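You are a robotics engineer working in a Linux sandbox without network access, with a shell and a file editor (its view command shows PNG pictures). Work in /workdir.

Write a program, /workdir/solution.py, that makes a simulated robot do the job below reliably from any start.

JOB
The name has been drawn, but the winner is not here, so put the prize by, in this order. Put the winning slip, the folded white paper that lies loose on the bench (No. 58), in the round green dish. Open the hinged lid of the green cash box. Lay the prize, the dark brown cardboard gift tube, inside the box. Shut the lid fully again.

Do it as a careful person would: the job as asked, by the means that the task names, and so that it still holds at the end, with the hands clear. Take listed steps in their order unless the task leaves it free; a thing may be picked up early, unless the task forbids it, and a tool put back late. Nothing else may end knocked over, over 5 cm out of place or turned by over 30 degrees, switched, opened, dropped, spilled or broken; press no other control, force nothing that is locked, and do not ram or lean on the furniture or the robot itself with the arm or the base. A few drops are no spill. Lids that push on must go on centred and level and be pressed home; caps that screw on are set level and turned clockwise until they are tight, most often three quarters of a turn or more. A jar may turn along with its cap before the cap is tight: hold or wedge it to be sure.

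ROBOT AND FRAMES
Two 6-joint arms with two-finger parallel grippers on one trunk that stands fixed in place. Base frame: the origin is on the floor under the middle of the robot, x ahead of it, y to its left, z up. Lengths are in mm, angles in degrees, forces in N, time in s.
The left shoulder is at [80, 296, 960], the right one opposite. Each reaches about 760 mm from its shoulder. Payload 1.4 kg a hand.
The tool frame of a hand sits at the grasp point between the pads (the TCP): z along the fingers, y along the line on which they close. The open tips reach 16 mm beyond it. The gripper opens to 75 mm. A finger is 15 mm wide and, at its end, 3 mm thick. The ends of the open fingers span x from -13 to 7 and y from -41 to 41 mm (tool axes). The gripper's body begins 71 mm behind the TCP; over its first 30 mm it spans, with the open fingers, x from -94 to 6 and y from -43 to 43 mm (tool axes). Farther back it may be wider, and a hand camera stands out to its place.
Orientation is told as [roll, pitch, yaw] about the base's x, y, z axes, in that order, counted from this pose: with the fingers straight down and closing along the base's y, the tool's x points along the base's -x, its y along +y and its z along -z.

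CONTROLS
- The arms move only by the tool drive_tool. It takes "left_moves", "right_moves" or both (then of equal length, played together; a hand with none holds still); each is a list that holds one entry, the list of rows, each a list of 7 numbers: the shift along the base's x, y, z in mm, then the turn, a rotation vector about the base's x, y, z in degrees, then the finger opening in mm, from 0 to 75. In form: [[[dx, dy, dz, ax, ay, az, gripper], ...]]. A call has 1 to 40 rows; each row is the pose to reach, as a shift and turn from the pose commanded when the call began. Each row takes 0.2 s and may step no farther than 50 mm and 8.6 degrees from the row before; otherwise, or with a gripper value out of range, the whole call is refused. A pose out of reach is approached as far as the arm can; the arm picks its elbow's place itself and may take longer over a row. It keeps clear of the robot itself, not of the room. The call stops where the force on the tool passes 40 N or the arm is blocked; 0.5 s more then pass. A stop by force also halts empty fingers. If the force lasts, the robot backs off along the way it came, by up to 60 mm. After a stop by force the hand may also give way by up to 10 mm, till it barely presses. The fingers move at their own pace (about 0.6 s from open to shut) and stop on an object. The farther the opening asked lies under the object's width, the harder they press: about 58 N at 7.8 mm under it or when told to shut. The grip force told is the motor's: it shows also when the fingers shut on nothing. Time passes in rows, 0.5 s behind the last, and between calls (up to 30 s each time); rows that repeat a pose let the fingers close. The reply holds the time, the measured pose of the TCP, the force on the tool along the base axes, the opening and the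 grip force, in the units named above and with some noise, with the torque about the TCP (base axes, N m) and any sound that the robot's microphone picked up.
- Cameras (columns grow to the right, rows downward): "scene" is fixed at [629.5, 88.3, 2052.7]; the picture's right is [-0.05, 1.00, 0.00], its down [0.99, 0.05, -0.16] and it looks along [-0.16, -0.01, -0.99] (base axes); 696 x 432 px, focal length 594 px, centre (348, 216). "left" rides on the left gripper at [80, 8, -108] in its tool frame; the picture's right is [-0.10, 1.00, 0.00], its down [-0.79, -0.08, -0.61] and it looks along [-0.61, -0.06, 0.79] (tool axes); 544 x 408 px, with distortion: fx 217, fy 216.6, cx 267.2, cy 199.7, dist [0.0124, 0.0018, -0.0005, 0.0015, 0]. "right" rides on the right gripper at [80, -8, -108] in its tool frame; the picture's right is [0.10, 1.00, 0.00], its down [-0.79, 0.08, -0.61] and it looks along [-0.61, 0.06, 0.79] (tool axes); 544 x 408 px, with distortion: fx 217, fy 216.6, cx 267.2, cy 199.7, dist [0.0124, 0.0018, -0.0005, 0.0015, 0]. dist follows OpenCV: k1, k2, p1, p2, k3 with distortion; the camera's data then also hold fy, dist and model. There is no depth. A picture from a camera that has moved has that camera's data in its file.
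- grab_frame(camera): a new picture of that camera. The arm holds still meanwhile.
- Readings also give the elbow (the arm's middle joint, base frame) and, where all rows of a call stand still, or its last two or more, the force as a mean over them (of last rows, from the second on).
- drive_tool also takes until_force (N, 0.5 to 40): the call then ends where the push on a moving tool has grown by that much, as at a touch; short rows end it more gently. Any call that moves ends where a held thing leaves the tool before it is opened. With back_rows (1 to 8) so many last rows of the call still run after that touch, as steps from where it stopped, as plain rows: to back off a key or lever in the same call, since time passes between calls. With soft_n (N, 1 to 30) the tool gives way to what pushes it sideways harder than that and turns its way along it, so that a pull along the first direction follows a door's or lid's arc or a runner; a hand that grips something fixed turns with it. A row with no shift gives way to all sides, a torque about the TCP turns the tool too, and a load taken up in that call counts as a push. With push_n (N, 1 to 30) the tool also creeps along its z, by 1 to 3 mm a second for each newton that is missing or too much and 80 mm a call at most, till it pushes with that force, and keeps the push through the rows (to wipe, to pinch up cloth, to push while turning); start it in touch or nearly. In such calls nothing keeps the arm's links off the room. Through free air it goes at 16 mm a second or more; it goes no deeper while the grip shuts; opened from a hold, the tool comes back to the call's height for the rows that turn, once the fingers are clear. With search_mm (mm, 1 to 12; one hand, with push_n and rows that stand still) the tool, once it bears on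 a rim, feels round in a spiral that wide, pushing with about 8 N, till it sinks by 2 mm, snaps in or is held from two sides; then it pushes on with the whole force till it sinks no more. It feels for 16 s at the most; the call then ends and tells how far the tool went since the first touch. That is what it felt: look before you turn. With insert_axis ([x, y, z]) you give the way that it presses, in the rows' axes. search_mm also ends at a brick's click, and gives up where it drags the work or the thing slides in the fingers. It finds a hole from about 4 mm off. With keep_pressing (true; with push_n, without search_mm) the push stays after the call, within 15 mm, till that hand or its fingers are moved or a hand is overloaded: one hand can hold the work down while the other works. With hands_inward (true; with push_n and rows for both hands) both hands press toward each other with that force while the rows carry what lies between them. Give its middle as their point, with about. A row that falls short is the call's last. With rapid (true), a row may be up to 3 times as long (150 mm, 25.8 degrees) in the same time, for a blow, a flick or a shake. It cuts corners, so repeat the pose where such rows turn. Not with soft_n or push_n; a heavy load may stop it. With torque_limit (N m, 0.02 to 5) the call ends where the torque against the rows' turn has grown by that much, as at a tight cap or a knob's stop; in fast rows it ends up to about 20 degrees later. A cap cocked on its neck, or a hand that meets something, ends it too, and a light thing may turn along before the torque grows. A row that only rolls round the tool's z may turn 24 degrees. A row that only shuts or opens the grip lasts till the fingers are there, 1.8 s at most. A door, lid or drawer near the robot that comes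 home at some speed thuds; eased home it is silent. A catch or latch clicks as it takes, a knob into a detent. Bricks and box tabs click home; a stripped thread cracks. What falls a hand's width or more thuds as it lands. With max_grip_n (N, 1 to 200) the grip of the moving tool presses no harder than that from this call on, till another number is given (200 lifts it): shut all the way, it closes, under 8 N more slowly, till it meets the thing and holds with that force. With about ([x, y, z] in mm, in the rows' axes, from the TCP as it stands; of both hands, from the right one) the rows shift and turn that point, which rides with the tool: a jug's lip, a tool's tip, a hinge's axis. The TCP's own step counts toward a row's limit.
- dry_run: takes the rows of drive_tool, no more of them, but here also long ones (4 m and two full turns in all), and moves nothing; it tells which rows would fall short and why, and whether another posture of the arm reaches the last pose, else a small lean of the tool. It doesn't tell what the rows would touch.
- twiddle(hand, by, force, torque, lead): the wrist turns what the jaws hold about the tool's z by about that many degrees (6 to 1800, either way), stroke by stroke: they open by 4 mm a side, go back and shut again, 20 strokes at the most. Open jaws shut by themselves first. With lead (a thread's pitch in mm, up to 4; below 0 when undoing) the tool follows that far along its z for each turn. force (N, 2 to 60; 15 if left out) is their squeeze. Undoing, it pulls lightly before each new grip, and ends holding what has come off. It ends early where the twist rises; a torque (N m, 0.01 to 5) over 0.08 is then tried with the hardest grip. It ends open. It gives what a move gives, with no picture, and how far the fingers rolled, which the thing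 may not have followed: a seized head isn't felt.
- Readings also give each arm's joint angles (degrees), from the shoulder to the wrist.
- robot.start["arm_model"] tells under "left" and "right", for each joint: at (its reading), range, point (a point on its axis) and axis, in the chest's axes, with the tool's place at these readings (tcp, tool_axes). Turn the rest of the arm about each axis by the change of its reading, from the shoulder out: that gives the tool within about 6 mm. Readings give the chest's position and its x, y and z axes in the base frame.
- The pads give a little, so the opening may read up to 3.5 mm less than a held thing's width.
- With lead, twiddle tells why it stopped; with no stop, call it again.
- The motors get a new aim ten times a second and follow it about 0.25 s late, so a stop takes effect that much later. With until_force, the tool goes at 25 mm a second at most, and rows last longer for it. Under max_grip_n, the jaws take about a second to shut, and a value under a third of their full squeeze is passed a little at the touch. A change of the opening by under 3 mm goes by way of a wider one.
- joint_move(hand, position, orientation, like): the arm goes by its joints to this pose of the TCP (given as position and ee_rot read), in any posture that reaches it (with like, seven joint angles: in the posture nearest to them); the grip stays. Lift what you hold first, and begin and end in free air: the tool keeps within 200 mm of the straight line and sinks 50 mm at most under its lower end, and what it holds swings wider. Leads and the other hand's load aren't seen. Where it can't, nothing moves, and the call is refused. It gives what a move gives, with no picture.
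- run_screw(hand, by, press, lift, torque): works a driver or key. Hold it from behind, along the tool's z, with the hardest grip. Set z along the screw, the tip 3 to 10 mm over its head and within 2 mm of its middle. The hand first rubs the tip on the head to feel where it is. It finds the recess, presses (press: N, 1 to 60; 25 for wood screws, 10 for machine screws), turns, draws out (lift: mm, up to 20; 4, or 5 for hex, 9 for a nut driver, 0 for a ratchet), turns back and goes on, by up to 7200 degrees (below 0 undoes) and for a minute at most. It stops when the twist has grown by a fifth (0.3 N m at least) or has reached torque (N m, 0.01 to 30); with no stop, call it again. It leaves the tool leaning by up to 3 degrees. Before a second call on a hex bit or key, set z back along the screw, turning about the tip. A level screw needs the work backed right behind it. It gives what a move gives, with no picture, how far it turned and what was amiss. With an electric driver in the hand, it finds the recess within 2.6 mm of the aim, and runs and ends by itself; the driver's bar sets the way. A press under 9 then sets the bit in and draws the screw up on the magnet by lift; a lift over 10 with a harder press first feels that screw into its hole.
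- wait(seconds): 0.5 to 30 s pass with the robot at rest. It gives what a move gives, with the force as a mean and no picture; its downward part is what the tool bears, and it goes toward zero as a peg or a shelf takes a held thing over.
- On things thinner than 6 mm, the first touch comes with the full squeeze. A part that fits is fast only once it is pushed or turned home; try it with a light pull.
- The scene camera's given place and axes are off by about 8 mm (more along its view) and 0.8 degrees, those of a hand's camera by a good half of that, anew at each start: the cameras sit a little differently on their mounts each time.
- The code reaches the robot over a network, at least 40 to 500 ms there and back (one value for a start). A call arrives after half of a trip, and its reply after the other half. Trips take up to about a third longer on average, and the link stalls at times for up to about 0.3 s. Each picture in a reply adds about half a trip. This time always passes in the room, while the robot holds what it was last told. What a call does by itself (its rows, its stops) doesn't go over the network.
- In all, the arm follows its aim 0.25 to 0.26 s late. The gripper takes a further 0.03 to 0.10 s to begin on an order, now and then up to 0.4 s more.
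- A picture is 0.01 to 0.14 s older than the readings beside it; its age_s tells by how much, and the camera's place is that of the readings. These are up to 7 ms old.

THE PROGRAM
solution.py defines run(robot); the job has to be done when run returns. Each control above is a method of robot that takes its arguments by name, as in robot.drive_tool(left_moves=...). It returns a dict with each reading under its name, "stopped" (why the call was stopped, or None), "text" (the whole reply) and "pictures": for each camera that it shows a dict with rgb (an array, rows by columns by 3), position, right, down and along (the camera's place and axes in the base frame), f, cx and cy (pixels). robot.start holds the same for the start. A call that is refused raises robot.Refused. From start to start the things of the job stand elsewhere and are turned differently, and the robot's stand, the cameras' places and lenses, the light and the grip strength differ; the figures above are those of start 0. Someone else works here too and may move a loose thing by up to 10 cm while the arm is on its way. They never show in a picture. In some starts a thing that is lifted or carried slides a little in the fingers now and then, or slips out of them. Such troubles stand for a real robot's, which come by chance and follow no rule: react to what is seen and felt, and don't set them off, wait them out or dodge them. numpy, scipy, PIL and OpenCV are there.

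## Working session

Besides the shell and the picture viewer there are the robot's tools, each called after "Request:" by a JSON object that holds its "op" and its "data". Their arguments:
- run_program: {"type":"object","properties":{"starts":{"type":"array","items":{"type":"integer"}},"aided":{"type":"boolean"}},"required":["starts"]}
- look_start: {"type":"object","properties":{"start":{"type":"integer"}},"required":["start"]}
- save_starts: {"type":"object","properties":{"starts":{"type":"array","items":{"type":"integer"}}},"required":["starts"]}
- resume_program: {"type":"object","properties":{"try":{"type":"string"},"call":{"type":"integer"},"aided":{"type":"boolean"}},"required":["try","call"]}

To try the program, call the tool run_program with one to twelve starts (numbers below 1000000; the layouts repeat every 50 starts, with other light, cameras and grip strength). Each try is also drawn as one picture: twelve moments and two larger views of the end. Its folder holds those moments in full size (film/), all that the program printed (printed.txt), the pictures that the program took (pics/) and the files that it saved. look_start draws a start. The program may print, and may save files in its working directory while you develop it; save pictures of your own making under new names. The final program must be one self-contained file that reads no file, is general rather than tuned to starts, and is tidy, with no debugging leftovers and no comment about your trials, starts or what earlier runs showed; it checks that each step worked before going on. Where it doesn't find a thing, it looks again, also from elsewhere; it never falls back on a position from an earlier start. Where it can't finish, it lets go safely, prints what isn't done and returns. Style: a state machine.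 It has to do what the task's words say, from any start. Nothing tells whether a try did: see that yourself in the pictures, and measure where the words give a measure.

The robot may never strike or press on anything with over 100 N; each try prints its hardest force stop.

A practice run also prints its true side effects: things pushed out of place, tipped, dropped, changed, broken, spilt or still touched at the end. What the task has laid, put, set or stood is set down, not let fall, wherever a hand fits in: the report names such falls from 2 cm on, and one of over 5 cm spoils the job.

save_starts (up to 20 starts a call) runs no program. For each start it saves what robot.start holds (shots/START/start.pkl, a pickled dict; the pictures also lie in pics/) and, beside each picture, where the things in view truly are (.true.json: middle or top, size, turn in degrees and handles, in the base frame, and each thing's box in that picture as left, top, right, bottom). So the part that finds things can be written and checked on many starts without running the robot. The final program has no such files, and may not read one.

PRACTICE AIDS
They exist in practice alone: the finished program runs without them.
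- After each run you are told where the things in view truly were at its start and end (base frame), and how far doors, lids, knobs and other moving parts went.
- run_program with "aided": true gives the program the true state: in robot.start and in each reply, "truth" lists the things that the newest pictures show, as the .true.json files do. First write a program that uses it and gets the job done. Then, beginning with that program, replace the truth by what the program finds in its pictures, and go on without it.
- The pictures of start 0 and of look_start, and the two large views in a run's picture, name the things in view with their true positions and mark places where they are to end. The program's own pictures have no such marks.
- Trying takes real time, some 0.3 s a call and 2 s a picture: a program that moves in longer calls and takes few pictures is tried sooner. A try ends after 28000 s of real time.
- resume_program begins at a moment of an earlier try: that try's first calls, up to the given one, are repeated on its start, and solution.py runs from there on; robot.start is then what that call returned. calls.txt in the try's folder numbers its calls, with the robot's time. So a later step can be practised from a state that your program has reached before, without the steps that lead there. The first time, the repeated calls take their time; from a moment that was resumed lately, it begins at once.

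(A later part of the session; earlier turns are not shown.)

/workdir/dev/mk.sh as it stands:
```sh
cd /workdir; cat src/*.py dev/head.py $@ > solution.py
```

```bash
cd /workdir && sh dev/mk.sh && wc -l src/*.py solution.py && cat src/a_geom.py src/b_see.py
```

```text
   172 src/a_geom.py
   364 src/b_see.py
   154 src/c_arm.py
   307 src/d_plan.py
   374 src/e_job.py
  1419 solution.py
  2790 total
"""Put the winning slip in the dish, then shut the gift tube in the cash box.

Things are located in the scene picture. A hand's picture is matched to the grain
of the bench in that picture, which tells where the hand truly is. Grips and
paths are searched against a model of the arm and of what stands on the bench.
Lengths are in mm and angles in degrees. A spot is (x, y, heading) on the bench.
"""
import copy
from collections import namedtuple
from contextlib import suppress
from dataclasses import dataclass
from functools import partial
from itertools import product, takewhile
from typing import Callable

import cv2
import numpy as np
from scipy import ndimage
from scipy.optimize import least_squares
from scipy.spatial import cKDTree
from scipy.spatial.transform import Rotation

RNG = np.random.default_rng(0)
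X, Y, Z = np.eye(3)
DOWN = np.diag([-1.0, 1.0, -1.0])
BENCH = 910.0


class Setback(Exception):
    """A step did not work as planned."""


# ---------------------------------------------------------------- geometry

def unit(v):
    return v / np.linalg.norm(v, axis=-1, keepdims=True)


def spin(vector):
    """Rotation matrices of rotation vectors."""
    vector = np.asarray(vector, float)
    matrices = Rotation.from_rotvec(vector.reshape(-1, 3), degrees=True).as_matrix()
    return matrices.reshape(vector.shape + (3,))


def turn(axis, angle):
    return spin(np.multiply.outer(angle, axis))


def turn_between(start, end):
    return Rotation.from_matrix(end @ np.swapaxes(start, -1, -2)).as_rotvec(degrees=True)


def apply(matrix, vector):
    return np.einsum('...ij,...j->...i', matrix, vector)


def vec(*parts):
    return np.stack(np.broadcast_arrays(*parts), -1).astype(float)


def placed(spot, points):
    """Points of a thing, given in its own frame, when it stands at a spot."""
    spot = np.asarray(spot, float)
    return apply(turn(Z, spot[..., 2]), points) + vec(spot[..., 0], spot[..., 1], BENCH)


def within(spot, points):
    """The inverse of placed()."""
    return (points - placed(spot, np.zeros(3))) @ turn(Z, spot[2])


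def apart(a, b):
    return np.hypot(a[0] - b[0], a[1] - b[1])


def near(spot, distance):
    return lambda point: apart(point, spot) < distance


def wrapped(angle, period=360.0):
    return (angle + period / 2) % period - period / 2


class Pose:
    """Positions with their axes, any number of them at once."""

    def __init__(self, at, axes):
        shape = np.broadcast_shapes(at.shape[:-1], axes.shape[:-2])
        self.at, self.axes = np.broadcast_to(at, shape + (3,)), np.broadcast_to(axes, shape + (3, 3))

    @classmethod
    def of(cls, spot):
        return cls(placed(spot, np.zeros(3)), turn(Z, spot[..., 2]))

    def __getitem__(self, index):
        return Pose(self.at[index], self.axes[index])

    def shifted(self, offset):
        return Pose(self.at + apply(self.axes, offset), self.axes)

    def turned(self, axis, angle):
        return Pose(self.at, self.axes @ turn(axis, angle))

    def raised(self, height):
        return Pose(self.at + vec(0, 0, height), self.axes)

    def moved(self, change):
        """Shifted and turned along and about the base's axes."""
        return Pose(self.at + change[..., :3], spin(change[..., 3:]) @ self.axes)

    def change_to(self, other):
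        return np.concatenate([other.at - self.at, turn_between(self.axes, other.axes)], -1)

    def outward(self, points):
        return self.at[..., None, :] + points @ np.swapaxes(self.axes, -1, -2)

    def inward(self, points):
        return (points - self.at[..., None, :]) @ self.axes


def search(score, low, high, count, rounds, seeds=()):
    """Maximise a vectorised score between bounds by ever narrower random draws."""
    low, high = np.asarray(low, float), np.asarray(high, float)
    draws = np.vstack([*seeds, RNG.uniform(low, high, (2 * count, len(low)))])
    for done in range(rounds):
        values = score(draws)
        order = np.argsort(-values)[:max(count // (10 + 5 * done), 3)]
        best = draws[order]
        noise = RNG.normal(size=(count, len(low))) * (high - low) * 0.13 * 0.62 ** done
        offspring = best[RNG.integers(len(best), size=count)] + noise
        draws = np.vstack([best, np.clip(offspring, low, high)])
    return best[0], values[order[0]]


# ------------------------------------------------------ shapes of the things

def rounded_rectangle(half_x, half_y, height, radius=9.0):
    t = np.radians([0, 30, 60, 90])
    corner = vec(half_x + radius * (np.cos(t) - 1), half_y + radius * (np.sin(t) - 1), height)
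    return np.vstack([corner * [i, j, 1] for i in (1, -1) for j in (1, -1)])


def circle(radius, height):
    t = np.radians(np.arange(0, 360, 18))
    return vec(radius * np.cos(t), radius * np.sin(t), height)


def octagon(along):
    t = np.radians(np.arange(22.5, 360, 45))
    return vec(along, 21 * np.cos(t), 20 + 21 * np.sin(t))


# A shape is a list of convex parts. The x axis of the box runs from hinge to tab,
# that of the tube along it and that of the slip away from its fold.
HINGE = np.array([-86.0, 0.0, 54.0])
WIDE_OPEN = 105.0
BOX_BODY = np.vstack([rounded_rectangle(77, 118, 1), rounded_rectangle(83, 124, 54)])
BOX_MOUTH = [rounded_rectangle(80, 121, 54)]
BOX_FOOT = vec(*np.meshgrid(np.linspace(-80, 80, 7), np.linspace(-120, 120, 9)), 20).reshape(-1, 3)
BOX_LID = np.vstack([rounded_rectangle(*size) for size in
                     ((83, 124, 54), (81, 122, 75), (71, 112, 81), (53, 94, 82))])
TUBE = [np.vstack([octagon(-81.5), octagon(81.5)])]
TUBE_SLEEVE = [np.vstack([octagon(-66), octagon(66)])]
DISH = [np.vstack([circle(48, 0), circle(65, 24)])]
SLIP = [vec([-12, -12, 26, 26], [-13, 13, -13, 13], 1),
        vec([-12, -12, 13, 13], [-13, 13, -13, 13], [1, 1, 29, 29])]


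def box_shape(lid):
    return [BOX_BODY, HINGE + apply(turn(Y, -lid), BOX_LID - HINGE)]


# ---------------------------------------------------------------- pictures

WOOD_COLOUR = np.float32([215, 175, 118])


def blur(image, sigma):
    return cv2.GaussianBlur(image, (0, 0), sigma)


def halved(image):
    return cv2.resize(image, None, fx=0.5, fy=0.5, interpolation=cv2.INTER_AREA)


def grown(mask, pixels):
    return cv2.dilate(np.uint8(mask), np.ones((2 * pixels + 1,) * 2, np.uint8)) > 0


def balanced(raw):
    """The picture with the bench in its usual colour, allowing for channels that are clipped."""
    r, g, b = cv2.split(raw)
    wood = (r >= 0.97 * g) & (g > 0.5 * r) & (b < 0.8 * g) & (b > 0.4 * g) & (r > 100)
    sound = wood & (r < 248)
    if sound.sum() < 500:
        return raw
    colour = np.median(raw[sound] / g[sound, None], 0) * np.median(g[wood])
    colour[2] = np.median(b[wood])
    rgb = raw * WOOD_COLOUR / colour
    for channel in (1, 0):
        clipped = raw[..., channel] > 245
        rgb[clipped, channel] = np.maximum(rgb[clipped, channel], 1.02 * rgb[clipped, channel + 1])
    return rgb


class View:
    """A picture, sorted by colour, with the place and the lens of its camera."""

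    def __init__(self, picture):
        raw = np.float32(picture['rgb'])
        axes = np.array([picture['right'], picture['down'], picture['along']], float).T
        self.place = np.array(picture['position'], float)
        self.axes = Rotation.from_matrix(axes).as_matrix()
        self.focus = np.array([picture['f'], picture.get('fy', picture['f'])])
        self.centre = np.array([picture['cx'], picture['cy']]) - 0.5
        self.distortion = picture.get('dist', np.zeros(5))
        self.size = raw.shape[:2]
        self.hidden = np.zeros(self.size, bool)
        self.rgb = balanced(raw)
        r, g, b = cv2.split(blur(self.rgb, 0.7))
        self.grain = np.log(self.rgb[..., 2] + 0.5 * self.rgb[..., 1] + 20)
        self.greenness = g - r
        self.green = (g - r > 2 + 0.04 * g) & (g > 0.95 * b)
        self.white = (g > 90) & (b > 0.85 * g) & (r < 1.3 * g) & (r > g - 4)
        self.wood = (r > 80) & (r > 0.97 * g) & (g > 0.66 * r) & (b < 0.88 * g)
        self.dark = (r < 125) & (g < 85) & ~self.green & ~(self.wood & (b < 0.72 * g))
        self.brown = self.dark & (r > 1.25 * g + 2) & (r < 2 * g + 4) & (g > b)

    def bend(self, n):
        k1, k2, p1, p2, k3 = map(float, self.distortion)
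        x, y = np.clip(n[..., 0], -3, 3), np.clip(n[..., 1], -3, 3)
        r = x * x + y * y
        radial = r * (k1 + r * (k2 + r * k3))
        return np.stack([x * radial + 2 * p1 * x * y + p2 * (r + 2 * x * x),
                         y * radial + 2 * p2 * x * y + p1 * (r + 2 * y * y)], -1)

    def lens(self, local):
        n = local[..., :2] / np.maximum(local[..., 2:], 5.0)
        return (n + self.bend(n)) * self.focus + self.centre

    def project(self, points):
        return self.lens((points - self.place) @ self.axes)

    def rays(self, pixels):
        """Lines of sight in the camera's axes."""
        n = seen = (pixels - self.centre) / self.focus
        for _ in range(3):
            n = seen - self.bend(n)
        return unit(vec(n[..., 0], n[..., 1], 1))

    def hit(self, rays, height):
        """Where lines of sight come down to a height over the bench."""
        way = rays @ self.axes.T
        return self.place + way * (BENCH + height - self.place[2]) / np.minimum(way[..., 2:], -1e-3)

    def sample(self, image, points):
        pixels = np.float32(self.project(points))
        return cv2.remap(image, pixels[..., 0], pixels[..., 1], cv2.INTER_LINEAR)

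    def silhouette(self, parts):
        mask = np.zeros(self.size, np.uint8)
        for points in parts:
            cv2.fillConvexPoly(mask, cv2.convexHull(np.int32(8 * self.project(points))), 1, shift=3)
        return mask > 0

    def outline(self, shape, spot):
        return self.silhouette([placed(spot, part) for part in shape])

    def hide(self, centres, radii):
        """Mark what lies behind these balls as unseen."""
        depths = (centres - self.place) @ self.axes[:, 2]
        mask = np.uint8(self.hidden)
        for (u, v), radius, depth in zip(self.project(centres), radii, depths):
            if depth > 55:
                cv2.circle(mask, (round(u), round(v)), round(self.focus[0] * radius / depth), 1, -1)
        self.hidden = mask > 0

    def moved(self, error, about):
        """The view with its camera turned about a point and shifted."""
        view, rotation = copy.copy(self), spin(error[3:])
        view.place = about + rotation @ (self.place - about) + error[:3]
        view.axes = rotation @ self.axes
        return view


# -------------------------------------------------- where a hand truly is

FINGER_EDGE = np.array([[-24, 37.5, -12], [-13, 37.5, 4], [-4, 37.5, 14], [6, 38.3, 15],
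                        [6, 40.4, 15], [6, 42.8, 1], [6, 45.4, -12], [6, 49.8, -24]])


def find_mount(view, tool):
    """How far a hand's camera sits off its given place, from the open fingers' edges."""
    ends = tool.outward(np.array([(a * [1, side, 1], b * [1, side, 1]) for side in (1, -1)
                                  for a, b in zip(FINGER_EDGE, FINGER_EDGE[1:])]))
    along = np.repeat(ends[:, 1] - ends[:, 0], 5, 0)
    shares = np.tile(np.linspace(0.15, 0.85, 5), len(ends))
    points = np.repeat(ends[:, 0], 5, 0) + along * shares[:, None]
    du, dv = unit(view.project(points + unit(along)) - view.project(points)).T[..., None]
    slope_v, slope_u = np.gradient(blur(np.sqrt(view.rgb), 0.9), axis=(0, 1))
    best = np.zeros(3)
    for steps in (np.arange(-14, 14.1, 1.0), np.arange(-1.2, 1.3, 0.2)):
        shifts = best + vec(*np.meshgrid(steps, steps, steps)).reshape(-1, 3)
        seen = points - (shifts @ tool.axes.T)[:, None]
        su, sv = view.sample(slope_u, seen), view.sample(slope_v, seen)
        edge = np.linalg.norm(su * dv - sv * du, axis=-1) - np.linalg.norm(su * du + sv * dv, axis=-1)
        best = shifts[np.sqrt(np.maximum(edge, 0)).mean(1).argmax()]
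    return best


class GrainMatch:
    """Finds the error (shift, turn) of a hand's pose from the grain of the bench."""

    def __init__(self, view, scene, tcp, expected, spread):
        self.view, self.scene, self.tcp = view, scene, tcp
        self.expected, self.spread = expected, np.asarray(spread, float)
        self.rays = view.rays(vec(*np.indices(view.size)[::-1]))
        self.bare = ~grown(~view.wood | view.hidden, 2)
        self.reference = np.dstack([scene.grain, ~grown(~scene.wood | scene.hidden, 2)])

    def compare(self, error):
        """The grain as seen and as foretold, where both show the bench, and the points there."""
        view = self.view.moved(error, self.tcp)
        points = view.hit(self.rays, 0)
        foretold = self.scene.sample(self.reference, points)
        steep = self.rays @ view.axes[2] < -0.14
        both = np.float32(halved(foretold[..., 1] * self.bare * steep) > 0.99)

        def mean(image, sigma):
            return blur(image * both, sigma) / (blur(both, sigma) + 1e-4)

        def detail(image):
            band = mean(image, 0.9) - mean(image, 4)
            return both * band / np.sqrt(mean(band * band, 7) + 0.008 ** 2)

        return detail(halved(view.grain)), detail(halved(foretold[..., 0])), both > 0, halved(points)

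    def by_patches(self, error, reach, size=14):
        seen, foretold, both, points = self.compare(error)
        seen = np.pad(seen, reach)
        matches, centres = [], []
        for v in range(size, both.shape[0] - size, 12):
            for u in range(size, both.shape[1] - size, 16):
                patch = np.s_[v - size:v + size + 1, u - size:u + size + 1]
                if both[v, u] and both[patch].mean() > 0.45:
                    around = seen[v - size:, u - size:][:2 * (size + reach) + 1, :2 * (size + reach) + 1]
                    match = cv2.matchTemplate(around, foretold[patch], cv2.TM_CCORR_NORMED)
                    matches.append(np.pad(np.maximum(match, 0) ** 2, 1))
                    centres.append((u, v))
        if len(centres) < 6:
            return error
        matches, centres = np.array(matches), np.array(centres)
        matches += ndimage.maximum_filter(matches, (1, 3, 3))
        points = points[centres[:, 1], centres[:, 0]] - self.tcp

        def score(errors):
            local = (points - errors[:, None, :3]) @ spin(errors[:, 3:]) + self.tcp
            shift = self.view.project(local) / 2 - 0.25 - centres
            u, v = np.clip(np.rint(shift + reach + 1), 0, 2 * reach + 2).astype(int).T
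            unlikely = (((errors - self.expected) / self.spread) ** 2).sum(1)
            return matches[np.arange(len(centres)), v.T, u.T].mean(1) - 0.004 * unlikely

        seeds = [error, error + RNG.normal(size=(3000, 6)) * self.spread * reach / 22]
        return search(score, error - 3 * self.spread, error + 3 * self.spread, 2000, 7, seeds)[0]

    def solve(self):
        """The error, or None if the two pictures do not agree."""
        error = self.by_patches(self.by_patches(self.expected, 22), 8)
        for _ in range(6):
            seen, foretold, both, points = self.compare(error)
            inner = ~grown(~both, 1)
            if inner.sum() < 1200:
                return None
            alike = blur(seen * foretold, 6) / np.sqrt(blur(seen ** 2, 6) * blur(foretold ** 2, 6) + 1e-6)
            slope = vec(*np.gradient((seen + foretold) / 2)[::-1])[inner]
            pixels = np.array([self.view.moved(error + step, self.tcp).project(points[inner]) / 2
                               for step in np.vstack([np.zeros(6), 0.1 * np.eye(6)])])
            effect = ((pixels[1:] - pixels[0]) * slope).sum(-1) / 0.1
            weighted = effect * np.clip(alike[inner], 0, 1) ** 4 / 12
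            pull = weighted @ (foretold - seen)[inner] - (error - self.expected) / self.spread ** 2
            error = error + 1.3 * np.linalg.solve(weighted @ effect.T + np.diag(self.spread ** -2), pull)
        agreement = (seen * foretold).sum() / np.sqrt((seen ** 2).sum() * (foretold ** 2).sum())
        trace('   match', error, 'agreement', round(float(agreement), 2), inner.sum())  #DEV
        return error if agreement > 0.55 else None


# ----------------------------------------------------------- finding things

def fit_outline(view, layers, seed, reach, swing):
    """The spot near seed at which shapes cover the most of their weights in the picture."""
    limit = np.array(view.size[::-1])

    def covered(weight, shape, spots):
        parts = [view.project(placed(spots[:, None], part)) for part in shape]
        pixels = np.concatenate(parts, 1)
        low = np.clip(pixels.min(1), 0, limit - 1).astype(int)
        high = np.clip(pixels.max(1) + 2, low + 1, limit).astype(int)
        sums = []
        for i, (a, b) in enumerate(zip(low, high)):
            mask = np.zeros((b - a)[::-1], np.uint8)
            for part in parts:
                cv2.fillConvexPoly(mask, cv2.convexHull(np.int32(8 * (part[i] - a))), 1, shift=3)
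            sums.append((weight[a[1]:b[1], a[0]:b[0]] * mask).sum())
        return np.array(sums)

    span = np.array([reach, reach, swing])
    return search(lambda spots: sum(covered(*layer, spots) for layer in layers),
                  seed - span, seed + span, 160, 9, [seed])


def candidates(view, seeds, colour, neutral, shape, allowed, *layers):
    """Fit the shape to each likely blob of seeds.

    Yields the spot, the pixels that it covers, the share of them that has the thing's
    colour and the share of their surroundings that has it too.
    """
    points = np.vstack(shape)
    known = ~(neutral | view.hidden)
    layers = [(np.float32(np.where(colour, 1, -1) * known), shape), *layers]
    _, _, stats, centres = cv2.connectedComponentsWithStats(np.uint8(seeds & ~view.hidden))
    for area, centre in zip(stats[1:, cv2.CC_STAT_AREA], centres[1:]):
        seed = view.hit(view.rays(centre), points[:, 2].mean()) * [1, 1, 0]
        if area < 20 or not allowed(seed):
            continue
        if not 0.15 < area / (view.outline(shape, seed).sum() + 1) < 3.5:
            continue
        spot, _ = fit_outline(view, layers, seed, 15 + 0.3 * np.ptp(points[:, 0]), 180)
        whole = view.outline(shape, spot)
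        inside = whole & known
        if inside.sum() > max(20, 0.35 * whole.sum()):
            margin = 1 + int(np.sqrt(whole.sum()) / 15)
            ring = grown(whole, 2 * margin + 1) & ~grown(whole, margin)
            yield spot, inside, colour[inside].mean(), (colour & known)[ring].mean()


def best_spot(rated, least):
    trace('   rated', sorted([(round(float(v), 2), s.round().tolist()) for v, s in rated])[::-1][:3])  #DEV
    value, spot = max(rated, key=lambda pair: pair[0], default=(-1, None))
    return spot if value > least else None


def find_slip(view, allowed):
    white = ~grown(~grown(view.white, 1), 1)
    rated = []
    for spot, inside, fill, spill in candidates(view, white, white, view.dark, SLIP, allowed):
        around = view.outline([circle(45, 0)], spot) & ~(inside | view.hidden | view.green)
        rated.append((fill - 2 * spill - 2 * view.dark[around].sum() / (around.sum() + 1), spot))
    return best_spot(rated, 0.45)


def find_dish(view, allowed):
    green = ndimage.binary_fill_holes(~grown(~grown(view.green, 2), 2))
    found = candidates(view, green, green, view.hidden, DISH, allowed)
    return best_spot([(fill - spill, spot) for spot, _, fill, spill in found], 0.55)


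def find_tube(view, allowed):
    seeds = grown(~grown(~grown(view.brown, 1), 2), 1)
    lettering = view.white & grown(view.brown, 3)
    sleeve = np.float32(np.where(view.brown, 0.5, -0.5) * (view.dark & ~view.hidden)), TUBE_SLEEVE
    rated = []
    for spot, inside, fill, spill in candidates(view, seeds, view.dark, lettering, TUBE, allowed, sleeve):
        middle = view.outline(TUBE_SLEEVE, spot)
        shares = [(view.brown & part).sum() / ((view.dark & part).sum() + 1)
                  for part in (inside & middle, inside & ~grown(middle, 1))]
        rated.append((fill - 0.5 * spill + shares[0] - 0.5 * shares[1], spot))
    return best_spot(rated, 1.15)


def fit_box_edges(view, spot, lid):
    """Refine the spot of the box on the edges between its green and the bench."""
    steps = np.arange(-6, 6.1, 0.25)
    greenness = np.where(view.hidden, np.float32(np.nan), view.greenness)
    start = spot
    for _ in range(3):
        points, normals = [], []
        for part in box_shape(lid):
            corners = view.project(placed(spot, part))
            hull = cv2.convexHull(np.float32(corners), returnPoints=False)[:, 0]
            for i, j in zip(hull, np.roll(hull, -1)):
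                shares = np.linspace(0, 1, int(np.linalg.norm(part[j] - part[i]) / 4) + 1)[1:-1]
                points += [part[i] + share * (part[j] - part[i]) for share in shares]
                normals += [unit(corners[j] - corners[i])[::-1] * [1, -1]] * len(shares)
        points, normals = np.array(points), np.array(normals)
        across = view.project(placed(spot, points))[:, None] + normals[:, None] * steps[:, None]
        profile = cv2.remap(greenness, *np.float32(across.T).swapaxes(1, 2), cv2.INTER_CUBIC,
                            borderValue=np.nan)
        clear = np.isfinite(profile).all(1) & (profile[:, 0] > 8) & (profile[:, -1] < 0)
        steepest = (profile[clear, :-8] - profile[clear, 8:]).argmax(1) + 4
        edge, points, normals = across[clear, steepest], points[clear], normals[clear]

        def misfit(trial):
            off = ((view.project(placed(trial, points)) - edge) * normals).sum(1)
            return np.r_[off, 0.3 * (trial - start)]

        spot = least_squares(misfit, spot, loss='soft_l1', f_scale=0.5).x
    return spot


def tab_evidence(view, spot):
    """Above zero if the shut box has its tab, not its two hinges, toward its x axis."""
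    along = np.arange(-108.0, 109, 2)
    plain = (abs(abs(along) - 42) < 4) | (abs(along) > 97)
    trend = vec(1, along)
    evidence = 0.0
    for side in (1, -1):
        strip = placed(spot, vec(side * np.arange(80.0, 95), along[:, None], 57))
        colours = np.sqrt(view.sample(view.rgb, strip)).reshape(len(along), -1)
        odd = colours - trend @ np.linalg.lstsq(trend[plain], colours[plain], rcond=None)[0]
        tab, *hinges = (np.sqrt((odd[abs(along - middle) < half].mean(0) ** 2).mean())
                        for middle, half in ((0, 29), (70, 16), (-70, 16)))
        evidence += side * (tab - min(hinges))
    return evidence


def find_box(view, before, lids):
    """The spot of the box and which of these angles its lid has. before is its last spot, if any."""
    green = ndimage.binary_fill_holes(view.green)
    weight = np.float32(np.where(green, 1, np.where(view.wood, -1, -0.5)) * ~view.hidden)
    if before is None:
        inmost = np.unravel_index(ndimage.distance_transform_edt(green).argmax(), view.size)
        seed = view.hit(view.rays(np.array(inmost[::-1])), 60) * [1, 1, 0]
        fits = {0.0: fit_outline(view, [(weight, box_shape(0))], seed, 80, 90)}
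    else:
        fits = {lid: fit_outline(view, [(weight, box_shape(lid))], before, 130, 45) for lid in lids}
    lid = max(fits, key=lambda angle: fits[angle][1])
    covered = green[view.outline(box_shape(lid), fits[lid][0]) & ~view.hidden]
    trace('   lid fits', fits, covered.mean().round(2))  #DEV
    if covered.sum() < 0.7 * len(covered) + 200:
        return None, lid
    spot = fit_box_edges(view, fits[lid][0], lid)
    if before is None:
        trace('   tab evidence', tab_evidence(view, spot))  #DEV
        spot[2] += 0 if tab_evidence(view, spot) > 0 else 180
    return spot, lid
```

```bash
cd /workdir && cat src/c_arm.py src/d_plan.py
```

```text
# ---------------------------------------------------------------- the arms

# The joints are counted as azimuth, upper arm's rise, elbow, wrist, swing and roll.
LOWEST = np.array([-110.0, -28, 15, -68, -84, -114])
HIGHEST = np.array([110.0, 150, 150, 95, 84, 114])
UPPER_ARM, FOREARM, WRIST_LINK = 264.0, 252.3, 74.0
WRIST = np.array([-44.0, 0.0, -166.5])
PAD = np.array([1.0, 0.0, 9.0])
FINGER = [(13, -3, 1.5), (4, -12, 2.5), (-6, -19, 3.5), (-16, -26, 4.5),
          (-27, -35, 6.5), (-39, -46, 8), (-52, -61, 10), (-65, -82, 11.5)]
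GRIPPER = ([(x, y, -86, 16) for x in (-9, -32, -56, -79) for y in (-30, 0, 30)]
           + [(-44, 0, z, 31) for z in (-115, -140, -165)] + [(-80, 0, -112, 18)]
           + [(x, 0, -110, 12) for x in (0, 20, 40, 60)] + [(84, 0, -113, 22)])
NO_LOAD = np.zeros((0, 4))


def ahead(azimuth, rise):
    azimuth, rise = np.radians(azimuth), np.radians(rise)
    return vec(np.cos(azimuth) * np.cos(rise), np.sin(azimuth) * np.cos(rise), np.sin(rise))


def rows_for(change, step, angle):
    return np.maximum(np.linalg.norm(change[..., :3], axis=-1) / step,
                      np.linalg.norm(change[..., 3:], axis=-1) / angle)


def slack(joints):
    return np.minimum(joints - LOWEST, HIGHEST - joints).min(-1)


class Hand:
    """An arm with its gripper and camera. Its poses are true ones, not those it reads."""

    def __init__(self, robot, name):
        self.robot, self.name, self.reply = robot, name, robot.start
        self.side = 1 if name == 'left' else -1
        self.root = vec(60, 300 * self.side, 960)
        self.error, self.doubt = np.zeros(6), (14, 14, 5, 3, 3, 3)
        self.opening, self.load, self.heard_click = 75.0, NO_LOAD, False
        self.aim = self.pose
        self.mount = find_mount(View(robot.start['pictures'][name]), self.pose)

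    def reading(self, what):
        return np.array(self.reply[f'{self.name}_{what}'], float)

    @property
    def pose(self):
        axes = Rotation.from_euler('xyz', self.reading('ee_rot'), degrees=True).as_matrix() @ DOWN
        return Pose(self.reading('position'), axes).moved(self.error)

    def mirrored(self, posture):
        return posture * [self.side, 1, 1, 1, self.side, self.side]

    def pose_at(self, joints):
        azimuth, upper, elbow, wrist, swing, roll = np.moveaxis(joints, -1, 0)
        pitch = upper - elbow - wrist
        links = ((20, 0), (UPPER_ARM, upper), (FOREARM, upper - elbow), (WRIST_LINK, pitch))
        centre = self.root + sum(length * ahead(azimuth, rise) for length, rise in links)
        axes = turn(Z, azimuth) @ turn(Y, -pitch - 90) @ turn(X, swing) @ DOWN @ turn(Z, roll)
        return Pose(centre - axes @ WRIST, axes).moved(self.error)

    def joints(self, pose):
        """The joints that reach a pose. Out of reach, the elbow's angle is below zero."""
        pose = pose.moved(-self.error)
        x, y, z = np.moveaxis(pose.shifted(WRIST).at - self.root, -1, 0)
        azimuth = np.arctan2(y, x)
        axes = turn(Z, -np.degrees(azimuth)) @ pose.axes
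        pitch = np.arctan2(axes[..., 2, 2], axes[..., 0, 2])
        out, up = np.hypot(x, y) - 20 - WRIST_LINK * np.cos(pitch), z - WRIST_LINK * np.sin(pitch)
        stretch = (out ** 2 + up ** 2 - UPPER_ARM ** 2 - FOREARM ** 2) / (2 * UPPER_ARM * FOREARM)
        elbow = np.arccos(np.clip(stretch, -1, 1)) - np.maximum(stretch - 1, 0)
        upper = np.arctan2(up, out) + np.angle(UPPER_ARM + FOREARM * np.exp(1j * elbow))
        axes = turn(Y, np.degrees(pitch)) @ axes
        swing = np.arctan2(axes[..., 1, 2], axes[..., 0, 2])
        roll = np.arctan2(axes[..., 2, 1], -axes[..., 2, 0])
        return np.degrees(vec(azimuth, upper, elbow, upper - elbow - pitch, swing, roll))

    def balls(self, pose, opening):
        """Balls that fill hand, load and arm: centres, radii and which of them may touch."""
        fingers = [(x, side * (opening / 2 + radius), z, radius) for z, back, radius in FINGER
                   for x in np.linspace(6 - radius, back + radius, 2 + -back // 22) for side in (1, -1)]
        tool = np.vstack([self.load, fingers, GRIPPER])
        azimuth, upper, elbow, wrist = np.moveaxis(self.joints(pose), -1, 0)[:4]
        link, motor = (ahead(azimuth, upper - elbow - wrist + more) for more in (0, 90))
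        centre = pose.shifted(WRIST).at
        joint, forearm = centre - WRIST_LINK * link, ahead(azimuth, upper - elbow - 14)
        arm = [centre + 40 * motor, centre + 72 * motor, joint + 40 * motor + 25 * link]
        arm += [joint - back * forearm for back in range(0, 226, 45)]
        radii = np.r_[tool[:, 3], 33, 35, 30, 42, 38, 35, 35, 35, 35]
        tips = np.r_[[True] * len(self.load), tool[len(self.load):, 2] > -20, [False] * len(arm)]
        return np.concatenate([pose.outward(tool[:, :3]), np.stack(arm, -2)], -2), radii, tips > 0

    def follow(self, way, step=30.0, rest=1, **options):
        """Aim at these poses in turn, by at most step a row, and rest for some rows."""
        poses = [self.aim]
        for goal in way:
            change = poses[-1].change_to(goal.moved(-self.error))
            count = int(rows_for(change, step, 7)) + 1
            poses += poses[-1].moved(np.outer(np.arange(1, count + 1) / count, change))
        poses = poses[1:] + poses[-1:] * rest
        while poses:
            changes = [self.aim.change_to(pose) for pose in poses[:40]]
            rows = [[*change.tolist(), float(self.opening)]
                    for change in takewhile(lambda c: np.linalg.norm(c[3:]) < 170, changes)]
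            self.reply = self.robot.drive_tool(**{f'{self.name}_moves': [rows]}, **options)
            self.aim, poses = poses[len(rows) - 1], poses[len(rows):]
            self.heard_click |= 'click' in self.reply['text']
            trace_move(self, self.aim.moved(self.error), len(rows))  #DEV
            astray = np.linalg.norm(self.reading('position') - self.aim.at) > 70
            if self.reply['stopped'] or astray or 'out of reach' in self.reply['text']:
                self.aim = self.pose.moved(-self.error)
            if self.reply['stopped'] or astray:
                raise Setback(f"the {self.name} arm stopped short: {self.reply['stopped']}")

    def ease(self, way):
        """Move leg by leg, each making up for what the soft joints lost on the one before."""
        lag = np.zeros(6)
        for pose in way:
            self.follow([pose.moved(lag)], step=10)
            lag = np.clip(self.pose.change_to(self.aim.moved(self.error)), -12, 12)
            trace('      off', pose.change_to(self.pose))  #DEV

    def close(self, force):
        """Shut the fingers; gives the opening at which they come to rest."""
        self.opening = 0.0
        self.follow([], rest=4, max_grip_n=force)
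        return self.reading('opening')

    def open(self, width):
        self.opening = width
        self.follow([], rest=3)

    def swing(self, path):
        """Move along a fine path of joint angles."""
        poses = self.pose_at(path)
        rows = np.r_[0, rows_for(poses[:-1].change_to(poses[1:]), 32, 6.3).cumsum()]
        self.follow(poses[np.searchsorted(rows, np.linspace(0, rows[-1], int(rows[-1]) + 2)[1:])], 45)

    def look(self, scene):
        """Take a picture and correct the hand's pose by it."""
        view = View(self.robot.grab_frame(camera=self.name)['pictures'][self.name])
        view.place += spin(-self.error[3:]) @ self.pose.axes @ self.mount
        tcp = self.reading('position')
        believed = view.moved(self.error, tcp)
        centres, radii, _ = self.balls(self.pose, self.reading('opening'))
        believed.hide(centres, radii + 5)
        view.hidden = believed.hidden
        error = GrainMatch(view, scene, tcp, self.error, self.doubt).solve()
        if error is None:
            return believed
        self.error, self.doubt = error, (6, 6, 4, 2, 2, 2)
        return view.moved(error, tcp)


# ---------------------------------------------------------------- planning

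CELL = 4.0
GRID = vec(np.arange(150, 1000, CELL)[:, None], np.arange(-800, 800, CELL), BENCH)
CLUTTER_HEIGHT = 36.0
TRUNK = (0, 0, 700), (120, 370, 320)
BLOCKS = {'tube': ((0, 0, 20), (82, 20, 20)), 'slip': ((7, 0, 15), (19, 13, 15)),
          'lid': ((88, 0, 14), (87, 124, 14)), 'handle': ((86, 0, 32), (4, 40, 7))}
AMPLE, FAIR, TIGHT = 14.0, 8.0, 3.0
HOVER, STAND_OFF = 70.0, 45.0


def slab(points, middle, half):
    """Distance from a block; inside it, below zero."""
    beyond = [abs(points[..., i] - middle[i]) - half[i] for i in range(len(half))]
    return np.sqrt(sum(np.maximum(b, 0) ** 2 for b in beyond)) + np.minimum(np.max(beyond, 0), 0)


def lid_pose(box, lid):
    return Pose.of(box).shifted(HINGE).turned(Y, -np.asarray(lid))


class Bench:
    """Where the things are, and how much room they leave."""

    def __init__(self, scene):
        self.spots, self.lid = {}, 0.0
        wood = scene.sample(np.float32(scene.wood), GRID)[:, abs(GRID[0, :, 1]) < 400]
        self.edge = GRID[np.argmax(ndimage.median_filter(wood.mean(1), 9) > 0.3), 0, 0]
        self.map_clutter(scene)

    def map_clutter(self, scene):
        bare = scene.sample(np.float32(scene.wood | scene.hidden), GRID + 12 * Z) > 0.5
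        clutter = ndimage.binary_opening(~bare & (GRID[..., 0] > self.edge + 16), iterations=2)
        self.bare = CELL * ndimage.distance_transform_edt(~clutter)

    def imagined(self, lid, **changes):
        """The bench as it would be with this angle of the lid and with things elsewhere or gone."""
        bench = copy.copy(self)
        bench.lid = lid
        bench.spots = {name: spot for name, spot in {**self.spots, **changes}.items() if spot is not None}
        return bench

    def gap(self, points, lid, without=None, touching=False):
        """Distance to the nearest thing. Points that are touching ignore bench top and lid."""
        height = points[..., 2] - BENCH
        cells = np.clip((points - GRID[0, 0])[..., :2] / CELL, 0, np.subtract(self.bare.shape, 1))
        bare = self.bare[cells[..., 0].astype(int), cells[..., 1].astype(int)]
        touchable = [slab(points, (self.edge + 990, 0, BENCH - 500), (1000, 2000, 500))]
        gaps = [np.hypot(bare, np.maximum(height - CLUTTER_HEIGHT, 0)), slab(points, *TRUNK)]
        for name, spot in self.spots.items():
            if name == without:
                continue
            local = within(spot, points)
            if name == 'box':
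                wall = slab(local, (0, 0), (82, 123)) + 0.11 * np.clip(54 - height, 0, 54)
                gaps.append(np.hypot(wall, np.maximum(height - 53, 0)) - 1)
                local = lid_pose(spot, lid).inward(points)
                touchable += [slab(local, *BLOCKS['lid']), slab(local, *BLOCKS['handle'])]
            elif name == 'dish':
                rim = np.hypot(local[..., 0], local[..., 1]) - 62
                gaps.append(np.hypot(rim, np.maximum(height - 21, 0)) - 3)
            else:
                gaps.append(slab(local, *BLOCKS[name]))
        return np.minimum(np.min(gaps, 0), np.where(touching, np.inf, np.min(touchable, 0)))

    def room(self, hand, pose, opening, lid, without=None, touching=False):
        """How far an arm in this pose is from striking something or from its joints' ends."""
        centres, radii, tips = hand.balls(pose, opening)
        gap = (self.gap(centres, lid, without, tips & touching) - radii).min(-1)
        return np.minimum(gap, 2 * slack(hand.joints(pose)))

    def route(self, hand, goal, without=None):
        """A clear path of joint angles to the goal; a load stays over the bench if it can."""
        start = hand.joints(hand.pose)

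        def path(bulges, count):
            share = np.linspace(0, 1, count)[:, None]
            return start + share * (goal - start) + np.sin(np.pi * share * [1, 2, 3]) @ bulges

        ends = self.room(hand, hand.pose_at(np.array([start, goal])), hand.opening, self.lid, without)
        ramp = 4.0 * np.arange(30)
        wanted = np.minimum(np.minimum(ends[0] + ramp, ends[1] + ramp[::-1]), 30)

        def shortfall(bulges):
            poses = hand.pose_at(path(bulges, len(wanted)))
            room = self.room(hand, poses, hand.opening, self.lid, without)
            overhang = np.maximum(self.edge + 40 - poses.at[..., 0], 0) * bool(len(hand.load))
            return (np.maximum(wanted - room, 0) ** 2 + overhang).mean(-1), room.min(-1)

        def score(draws):
            return -shortfall(draws.reshape(-1, 3, 6))[0] - (draws ** 2).sum(1) / 150

        bulge = np.zeros((3, 6))
        if shortfall(bulge)[0] > 2:
            limit = np.outer([1, 0.5, 0.25], [40, 40, 50, 50, 40, 40]).ravel()
            bulge = search(score, -limit, limit, 160, 8, [bulge.ravel()])[0].reshape(3, 6)
        trace('   route', hand.name, ends, shortfall(bulge), bulge[0])  #DEV
        if shortfall(bulge)[1] < min(ends.min() - TIGHT, 2 * TIGHT):
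            raise Setback(f'the {hand.name} arm has no clear way')
        return path(bulge, 400)


def best_plan(options, rate, low, high, least=TIGHT):
    """The option and the parameters that leave most room at least cost, if they leave enough."""
    def score(option, draws):
        room, cost = rate(*option, *draws.T[..., None])
        return np.minimum(room.min(-1), AMPLE) - cost[:, 0]

    plans = []
    for count in (200, 700):
        for option in options:
            parameters, value = search(partial(score, option), low, high, count, 9)
            plans.append((value, option, parameters))
        plans.sort(key=lambda plan: -plan[0])
        options = [option for value, option, _ in plans[:3] if value > -20]
    for value, option, parameters in plans:
        trace('   plan', [getattr(o, 'name', getattr(o, '__name__', o)) for o in option], parameters, round(value, 1), rate(*option, *parameters)[0].min().round(1))  #DEV
        if rate(*option, *parameters)[0].min() > least:
            return *option, *parameters
    return None


Site = namedtuple('Site', 'spot floor scatter reserved', defaults=(0, 0, cKDTree([Z])))
Transfer = namedtuple('Transfer', 'hand grip spots slants')


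@dataclass(frozen=True)
class Thing:
    """A loose thing and how it is held."""
    name: str
    find: Callable
    shape: list
    balls: list
    grip_height: float
    grip_heading: float
    opening: float
    force: float
    widths: tuple
    leeway: tuple

    def grip_pose(self, spot, lean, along, roll, tilt):
        """The hand that holds it at a spot: leaning and shifted along it, rolled round it."""
        middle = Pose.of(spot).raised(self.grip_height + 1.4 * abs(tilt))
        held = middle.turned(Z, self.grip_heading).turned(Y, -tilt).shifted(vec(along, 0, 0))
        return held.turned(X, roll).turned(Y, 180 - lean).shifted(-PAD)


WINNING_SLIP = Thing('slip', find_slip, SLIP, balls=[(x, 0, 16, 20) for x in (-13, 13)],
                     grip_height=13, grip_heading=90, opening=44, force=30,
                     widths=(0.6, 30), leeway=(0, 15, 0))
GIFT_TUBE = Thing('tube', find_tube, TUBE, balls=[(x, 0, 20, 21) for x in range(-69, 70, 23)],
                  grip_height=16, grip_heading=0, opening=62, force=20,
                  widths=(32, 47), leeway=(50, 35, 8))


def target_site(target, spot):
    floor, scatter = {'dish': (6, 5), 'box': (3, 50), 'bench': (0, 0)}[target]
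    return Site(spot, floor, scatter)


def plan_transfer(bench, thing, hands, sites, grip=None, least=TIGHT):
    """One grip on a thing that suits all the sites. At a site with scatter it may lie any way."""
    def unpack(flips, parameters):
        for site, flip, i in zip(sites, flips, range(0, 10, 5)):
            x, y, heading, *slant = parameters[i:i + 5]
            yield site.spot + vec(x, y, heading + flip), slant

    def rate(hand, flips, lean, along, *parameters):
        rooms, cost = [], 0.03 * abs(lean - 15) + 0.08 * abs(along)
        for site, (spot, (roll, tilt)) in zip(sites, unpack(flips, parameters)):
            poses = thing.grip_pose(spot, lean, along, roll, tilt).raised([site.floor, site.floor + HOVER])
            opening = thing.opening - 10 * bool(site.floor)
            room = bench.room(hand, poses, opening, bench.lid, thing.name, touching=True)
            cost = cost + (0.002 if site.floor else 0.012) * roll ** 2 + 0.6 * abs(tilt)
            if site.scatter:
                points = Pose.of(spot).raised(AMPLE + 5).outward(balls[:, :3])
                gap = np.min([bench.gap(points, bench.lid, thing.name), points[..., 0] - bench.edge,
                              site.reserved.query(points)[0] - 35], 0)
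                room = np.minimum(room, (gap - balls[:, 3]).min(-1))
                cost = cost + 2 * np.linalg.norm((spot - site.spot)[..., :2], axis=-1) / site.scatter
            rooms.append(room)
        return np.min(rooms, 0), cost

    balls, (along, roll, tilt) = np.array(thing.balls), thing.leeway
    high = np.ravel([(scatter, scatter, 90 * bool(scatter), *((roll, tilt) if floor else (13, 0)))
                     for _, floor, scatter, _ in sites])
    low, high = np.r_[grip or (-55, -along), -high], np.r_[grip or (55, along), high]
    plan = best_plan(product(hands, product((0, 180), repeat=len(sites))), rate, low, high, least)
    return plan and Transfer(plan[0], plan[2:4], *zip(*unpack(plan[1], plan[4:])))


class ByHandle:
    """The lid is moved by a square pinch on the low handle on its top."""
    opening, force = 36, 200
    low, high = (-30, -35, -7, -11), (30, 80, 7, 11)
    pinched_from, lowest = 0.0, -3.0

    def __init__(self, box, flip, along, lean, first_roll, last_roll):
        self.box, self.flip, self.along, self.lean = box, flip, along, lean
        self.rolls = first_roll, last_roll
        self.cost = 0.02 * abs(along) + 0.02 * abs(lean - 30) + 0.004 * (first_roll ** 2 + last_roll ** 2)

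    def roll(self, lid):
        return self.rolls[0] + (self.rolls[1] - self.rolls[0]) * lid / WIDE_OPEN

    def pose(self, lid, back=0.0, past=0.0):
        handle = lid_pose(self.box, lid).shifted(vec(86 + past, self.along, 34)).turned(Y, -self.roll(lid))
        return handle.shifted(vec(0, 0, back)).turned(Z, self.flip).turned(Y, 180 - self.lean).shifted(-PAD)

    def approach(self, lid):
        """A rolled hand aims past the handle, so that its lower finger meets it first."""
        roll = self.roll(lid)
        return self.pose(lid, np.array([25, 8, 0]) + 0.07 * abs(roll), 0.22 * roll)


class ByHandleAslant(ByHandle):
    """A pinch that reaches farther, but bears less pull."""
    low, high = (-30, -35, -45, -45), (30, 80, 45, 45)


class ByTab:
    """A finger lifts the lid by its tab and skirt; near upright, the skirt is pinched."""
    opening, force = 60, 15
    low, high = (-1, -40, -40, -15), (1, 40, 40, 8)
    pinched_from, lowest = 66.0, 4.0
    # Angle of the lid, the lower fingertip's x and z in the lid's frame, the hand's pitch.
    STATIONS = np.array([(-8, 165, -12, 30), (0, 166, -12, 30), (6, 165, -2, 30), (14, 152, -5, 29),
                         (25, 145, 4, 15), (40, 144, 17, 5), (52, 141, 25, -3), (66, 139, 23, -21),
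                         (105, 139, 18, 15)], float)

    def __init__(self, box, flip, side, first_yaw, last_yaw, steeper):
        self.box, self.flip, self.along, self.steeper = box, flip, np.copysign(22, side), steeper
        self.yaws = first_yaw, last_yaw
        self.cost = 0.12 * abs(first_yaw) + 0.05 * abs(last_yaw) + 0.1 * abs(steeper + 8)

    def pose(self, lid, back=0.0):
        x, z, pitch = (np.interp(lid, self.STATIONS[:, 0], column) for column in self.STATIONS.T[1:])
        pitch = pitch + self.steeper * np.interp(lid, (14, 30), (1, 0))
        yaw = self.yaws[0] + (self.yaws[1] - self.yaws[0]) * lid / WIDE_OPEN
        tip = lid_pose(self.box, lid).shifted(vec(x, self.along, z)).turned(Y, lid - 90 - pitch)
        middle = tip.turned(X, yaw).shifted(vec(self.opening / 2, 0, -16 - np.asarray(back)))
        return middle.turned(Z, self.flip)

    def approach(self, lid):
        return self.pose(lid, [25, 8, 0])


def plan_lid(bench, hands, choices):
    """The hand that moves the lid and its track, by the first of the choices that leaves its room."""
    lids = np.array([0, 0, 14, 40, 66, 85, WIDE_OPEN, WIDE_OPEN])

    def rate(hand, kind, *parameters):
        track = kind(bench.spots['box'], *parameters)
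        backs = np.array([STAND_OFF, 20 * (kind is ByTab), 0, 0, 0, 0, 0, STAND_OFF])
        return bench.room(hand, track.pose(lids, backs), kind.opening, lids, touching=True), track.cost

    for kind, least in choices:
        plan = best_plan(product(hands, [kind], (90, -90)), rate, kind.low, kind.high, least)
        if plan:
            return plan[0], kind(bench.spots['box'], *plan[2:])
    return None


def plan_slide(bench, hands, goal):
    """The hand that slides the shut box to a spot and its tracks at both ends."""
    benches, kind = (bench, bench.imagined(0.0, box=goal)), ByHandleAslant

    def rate(hand, *parameters):
        tracks = [kind(each.spots['box'], *parameters) for each in benches]
        rooms = [each.room(hand, track.pose(0.0, [0, STAND_OFF]), kind.opening, 0.0, touching=True)
                 for each, track in zip(benches, tracks)]
        return np.minimum(*rooms), tracks[0].cost + 0.2 * abs(tracks[0].along)

    plan = best_plan(product(hands, (90, -90)), rate, kind.low, kind.high)
    return plan and (plan[0], *(kind(each.spots['box'], *plan[1:]) for each in benches))


def plan_tube_spot(bench, hands, shift):
    """Where the tube has to lie so that the box can be slid by this shift, opened and filled."""
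    start, tube = bench.spots['box'], bench.spots['tube']
    box, least = start + shift, FAIR + 2 * shift.any()
    way = placed(np.linspace(start, box, 6)[:, None], BOX_FOOT).reshape(-1, 3)
    new_ground = way[slab(within(start, way), (0, 0), (90, 130)) > 0]

    def plan_box(tube_spot):
        shut = bench.imagined(0.0, tube=tube_spot)
        if shift.any() and (box[0] < bench.edge + 70 or shut.gap(new_ground, 0.0, 'box').min() < TIGHT):
            return None
        plan = plan_lid(shut.imagined(0.0, box=box), hands, ((ByHandle, least), (ByTab, TIGHT)))
        return plan if plan and (not shift.any() or plan_slide(shut, hands, box)) else None

    def plan_from(site, room):
        opened = bench.imagined(WIDE_OPEN, box=box)
        return plan_transfer(opened, GIFT_TUBE, hands, (site, target_site('box', box)), least=room)

    lid_plan = plan_box(None)
    if not lid_plan:
        return None
    if plan_from(Site(tube), least) and plan_box(tube):
        return tube
    hand, track = lid_plan
    arm = hand.balls(track.pose(np.linspace(0, WIDE_OPEN, 5)), track.opening)[0].reshape(-1, 3)
    transfer = plan_from(Site(tube, 0, 300, cKDTree(np.vstack([way, arm]))), FAIR + 3)
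    return transfer and transfer.spots[0]
```

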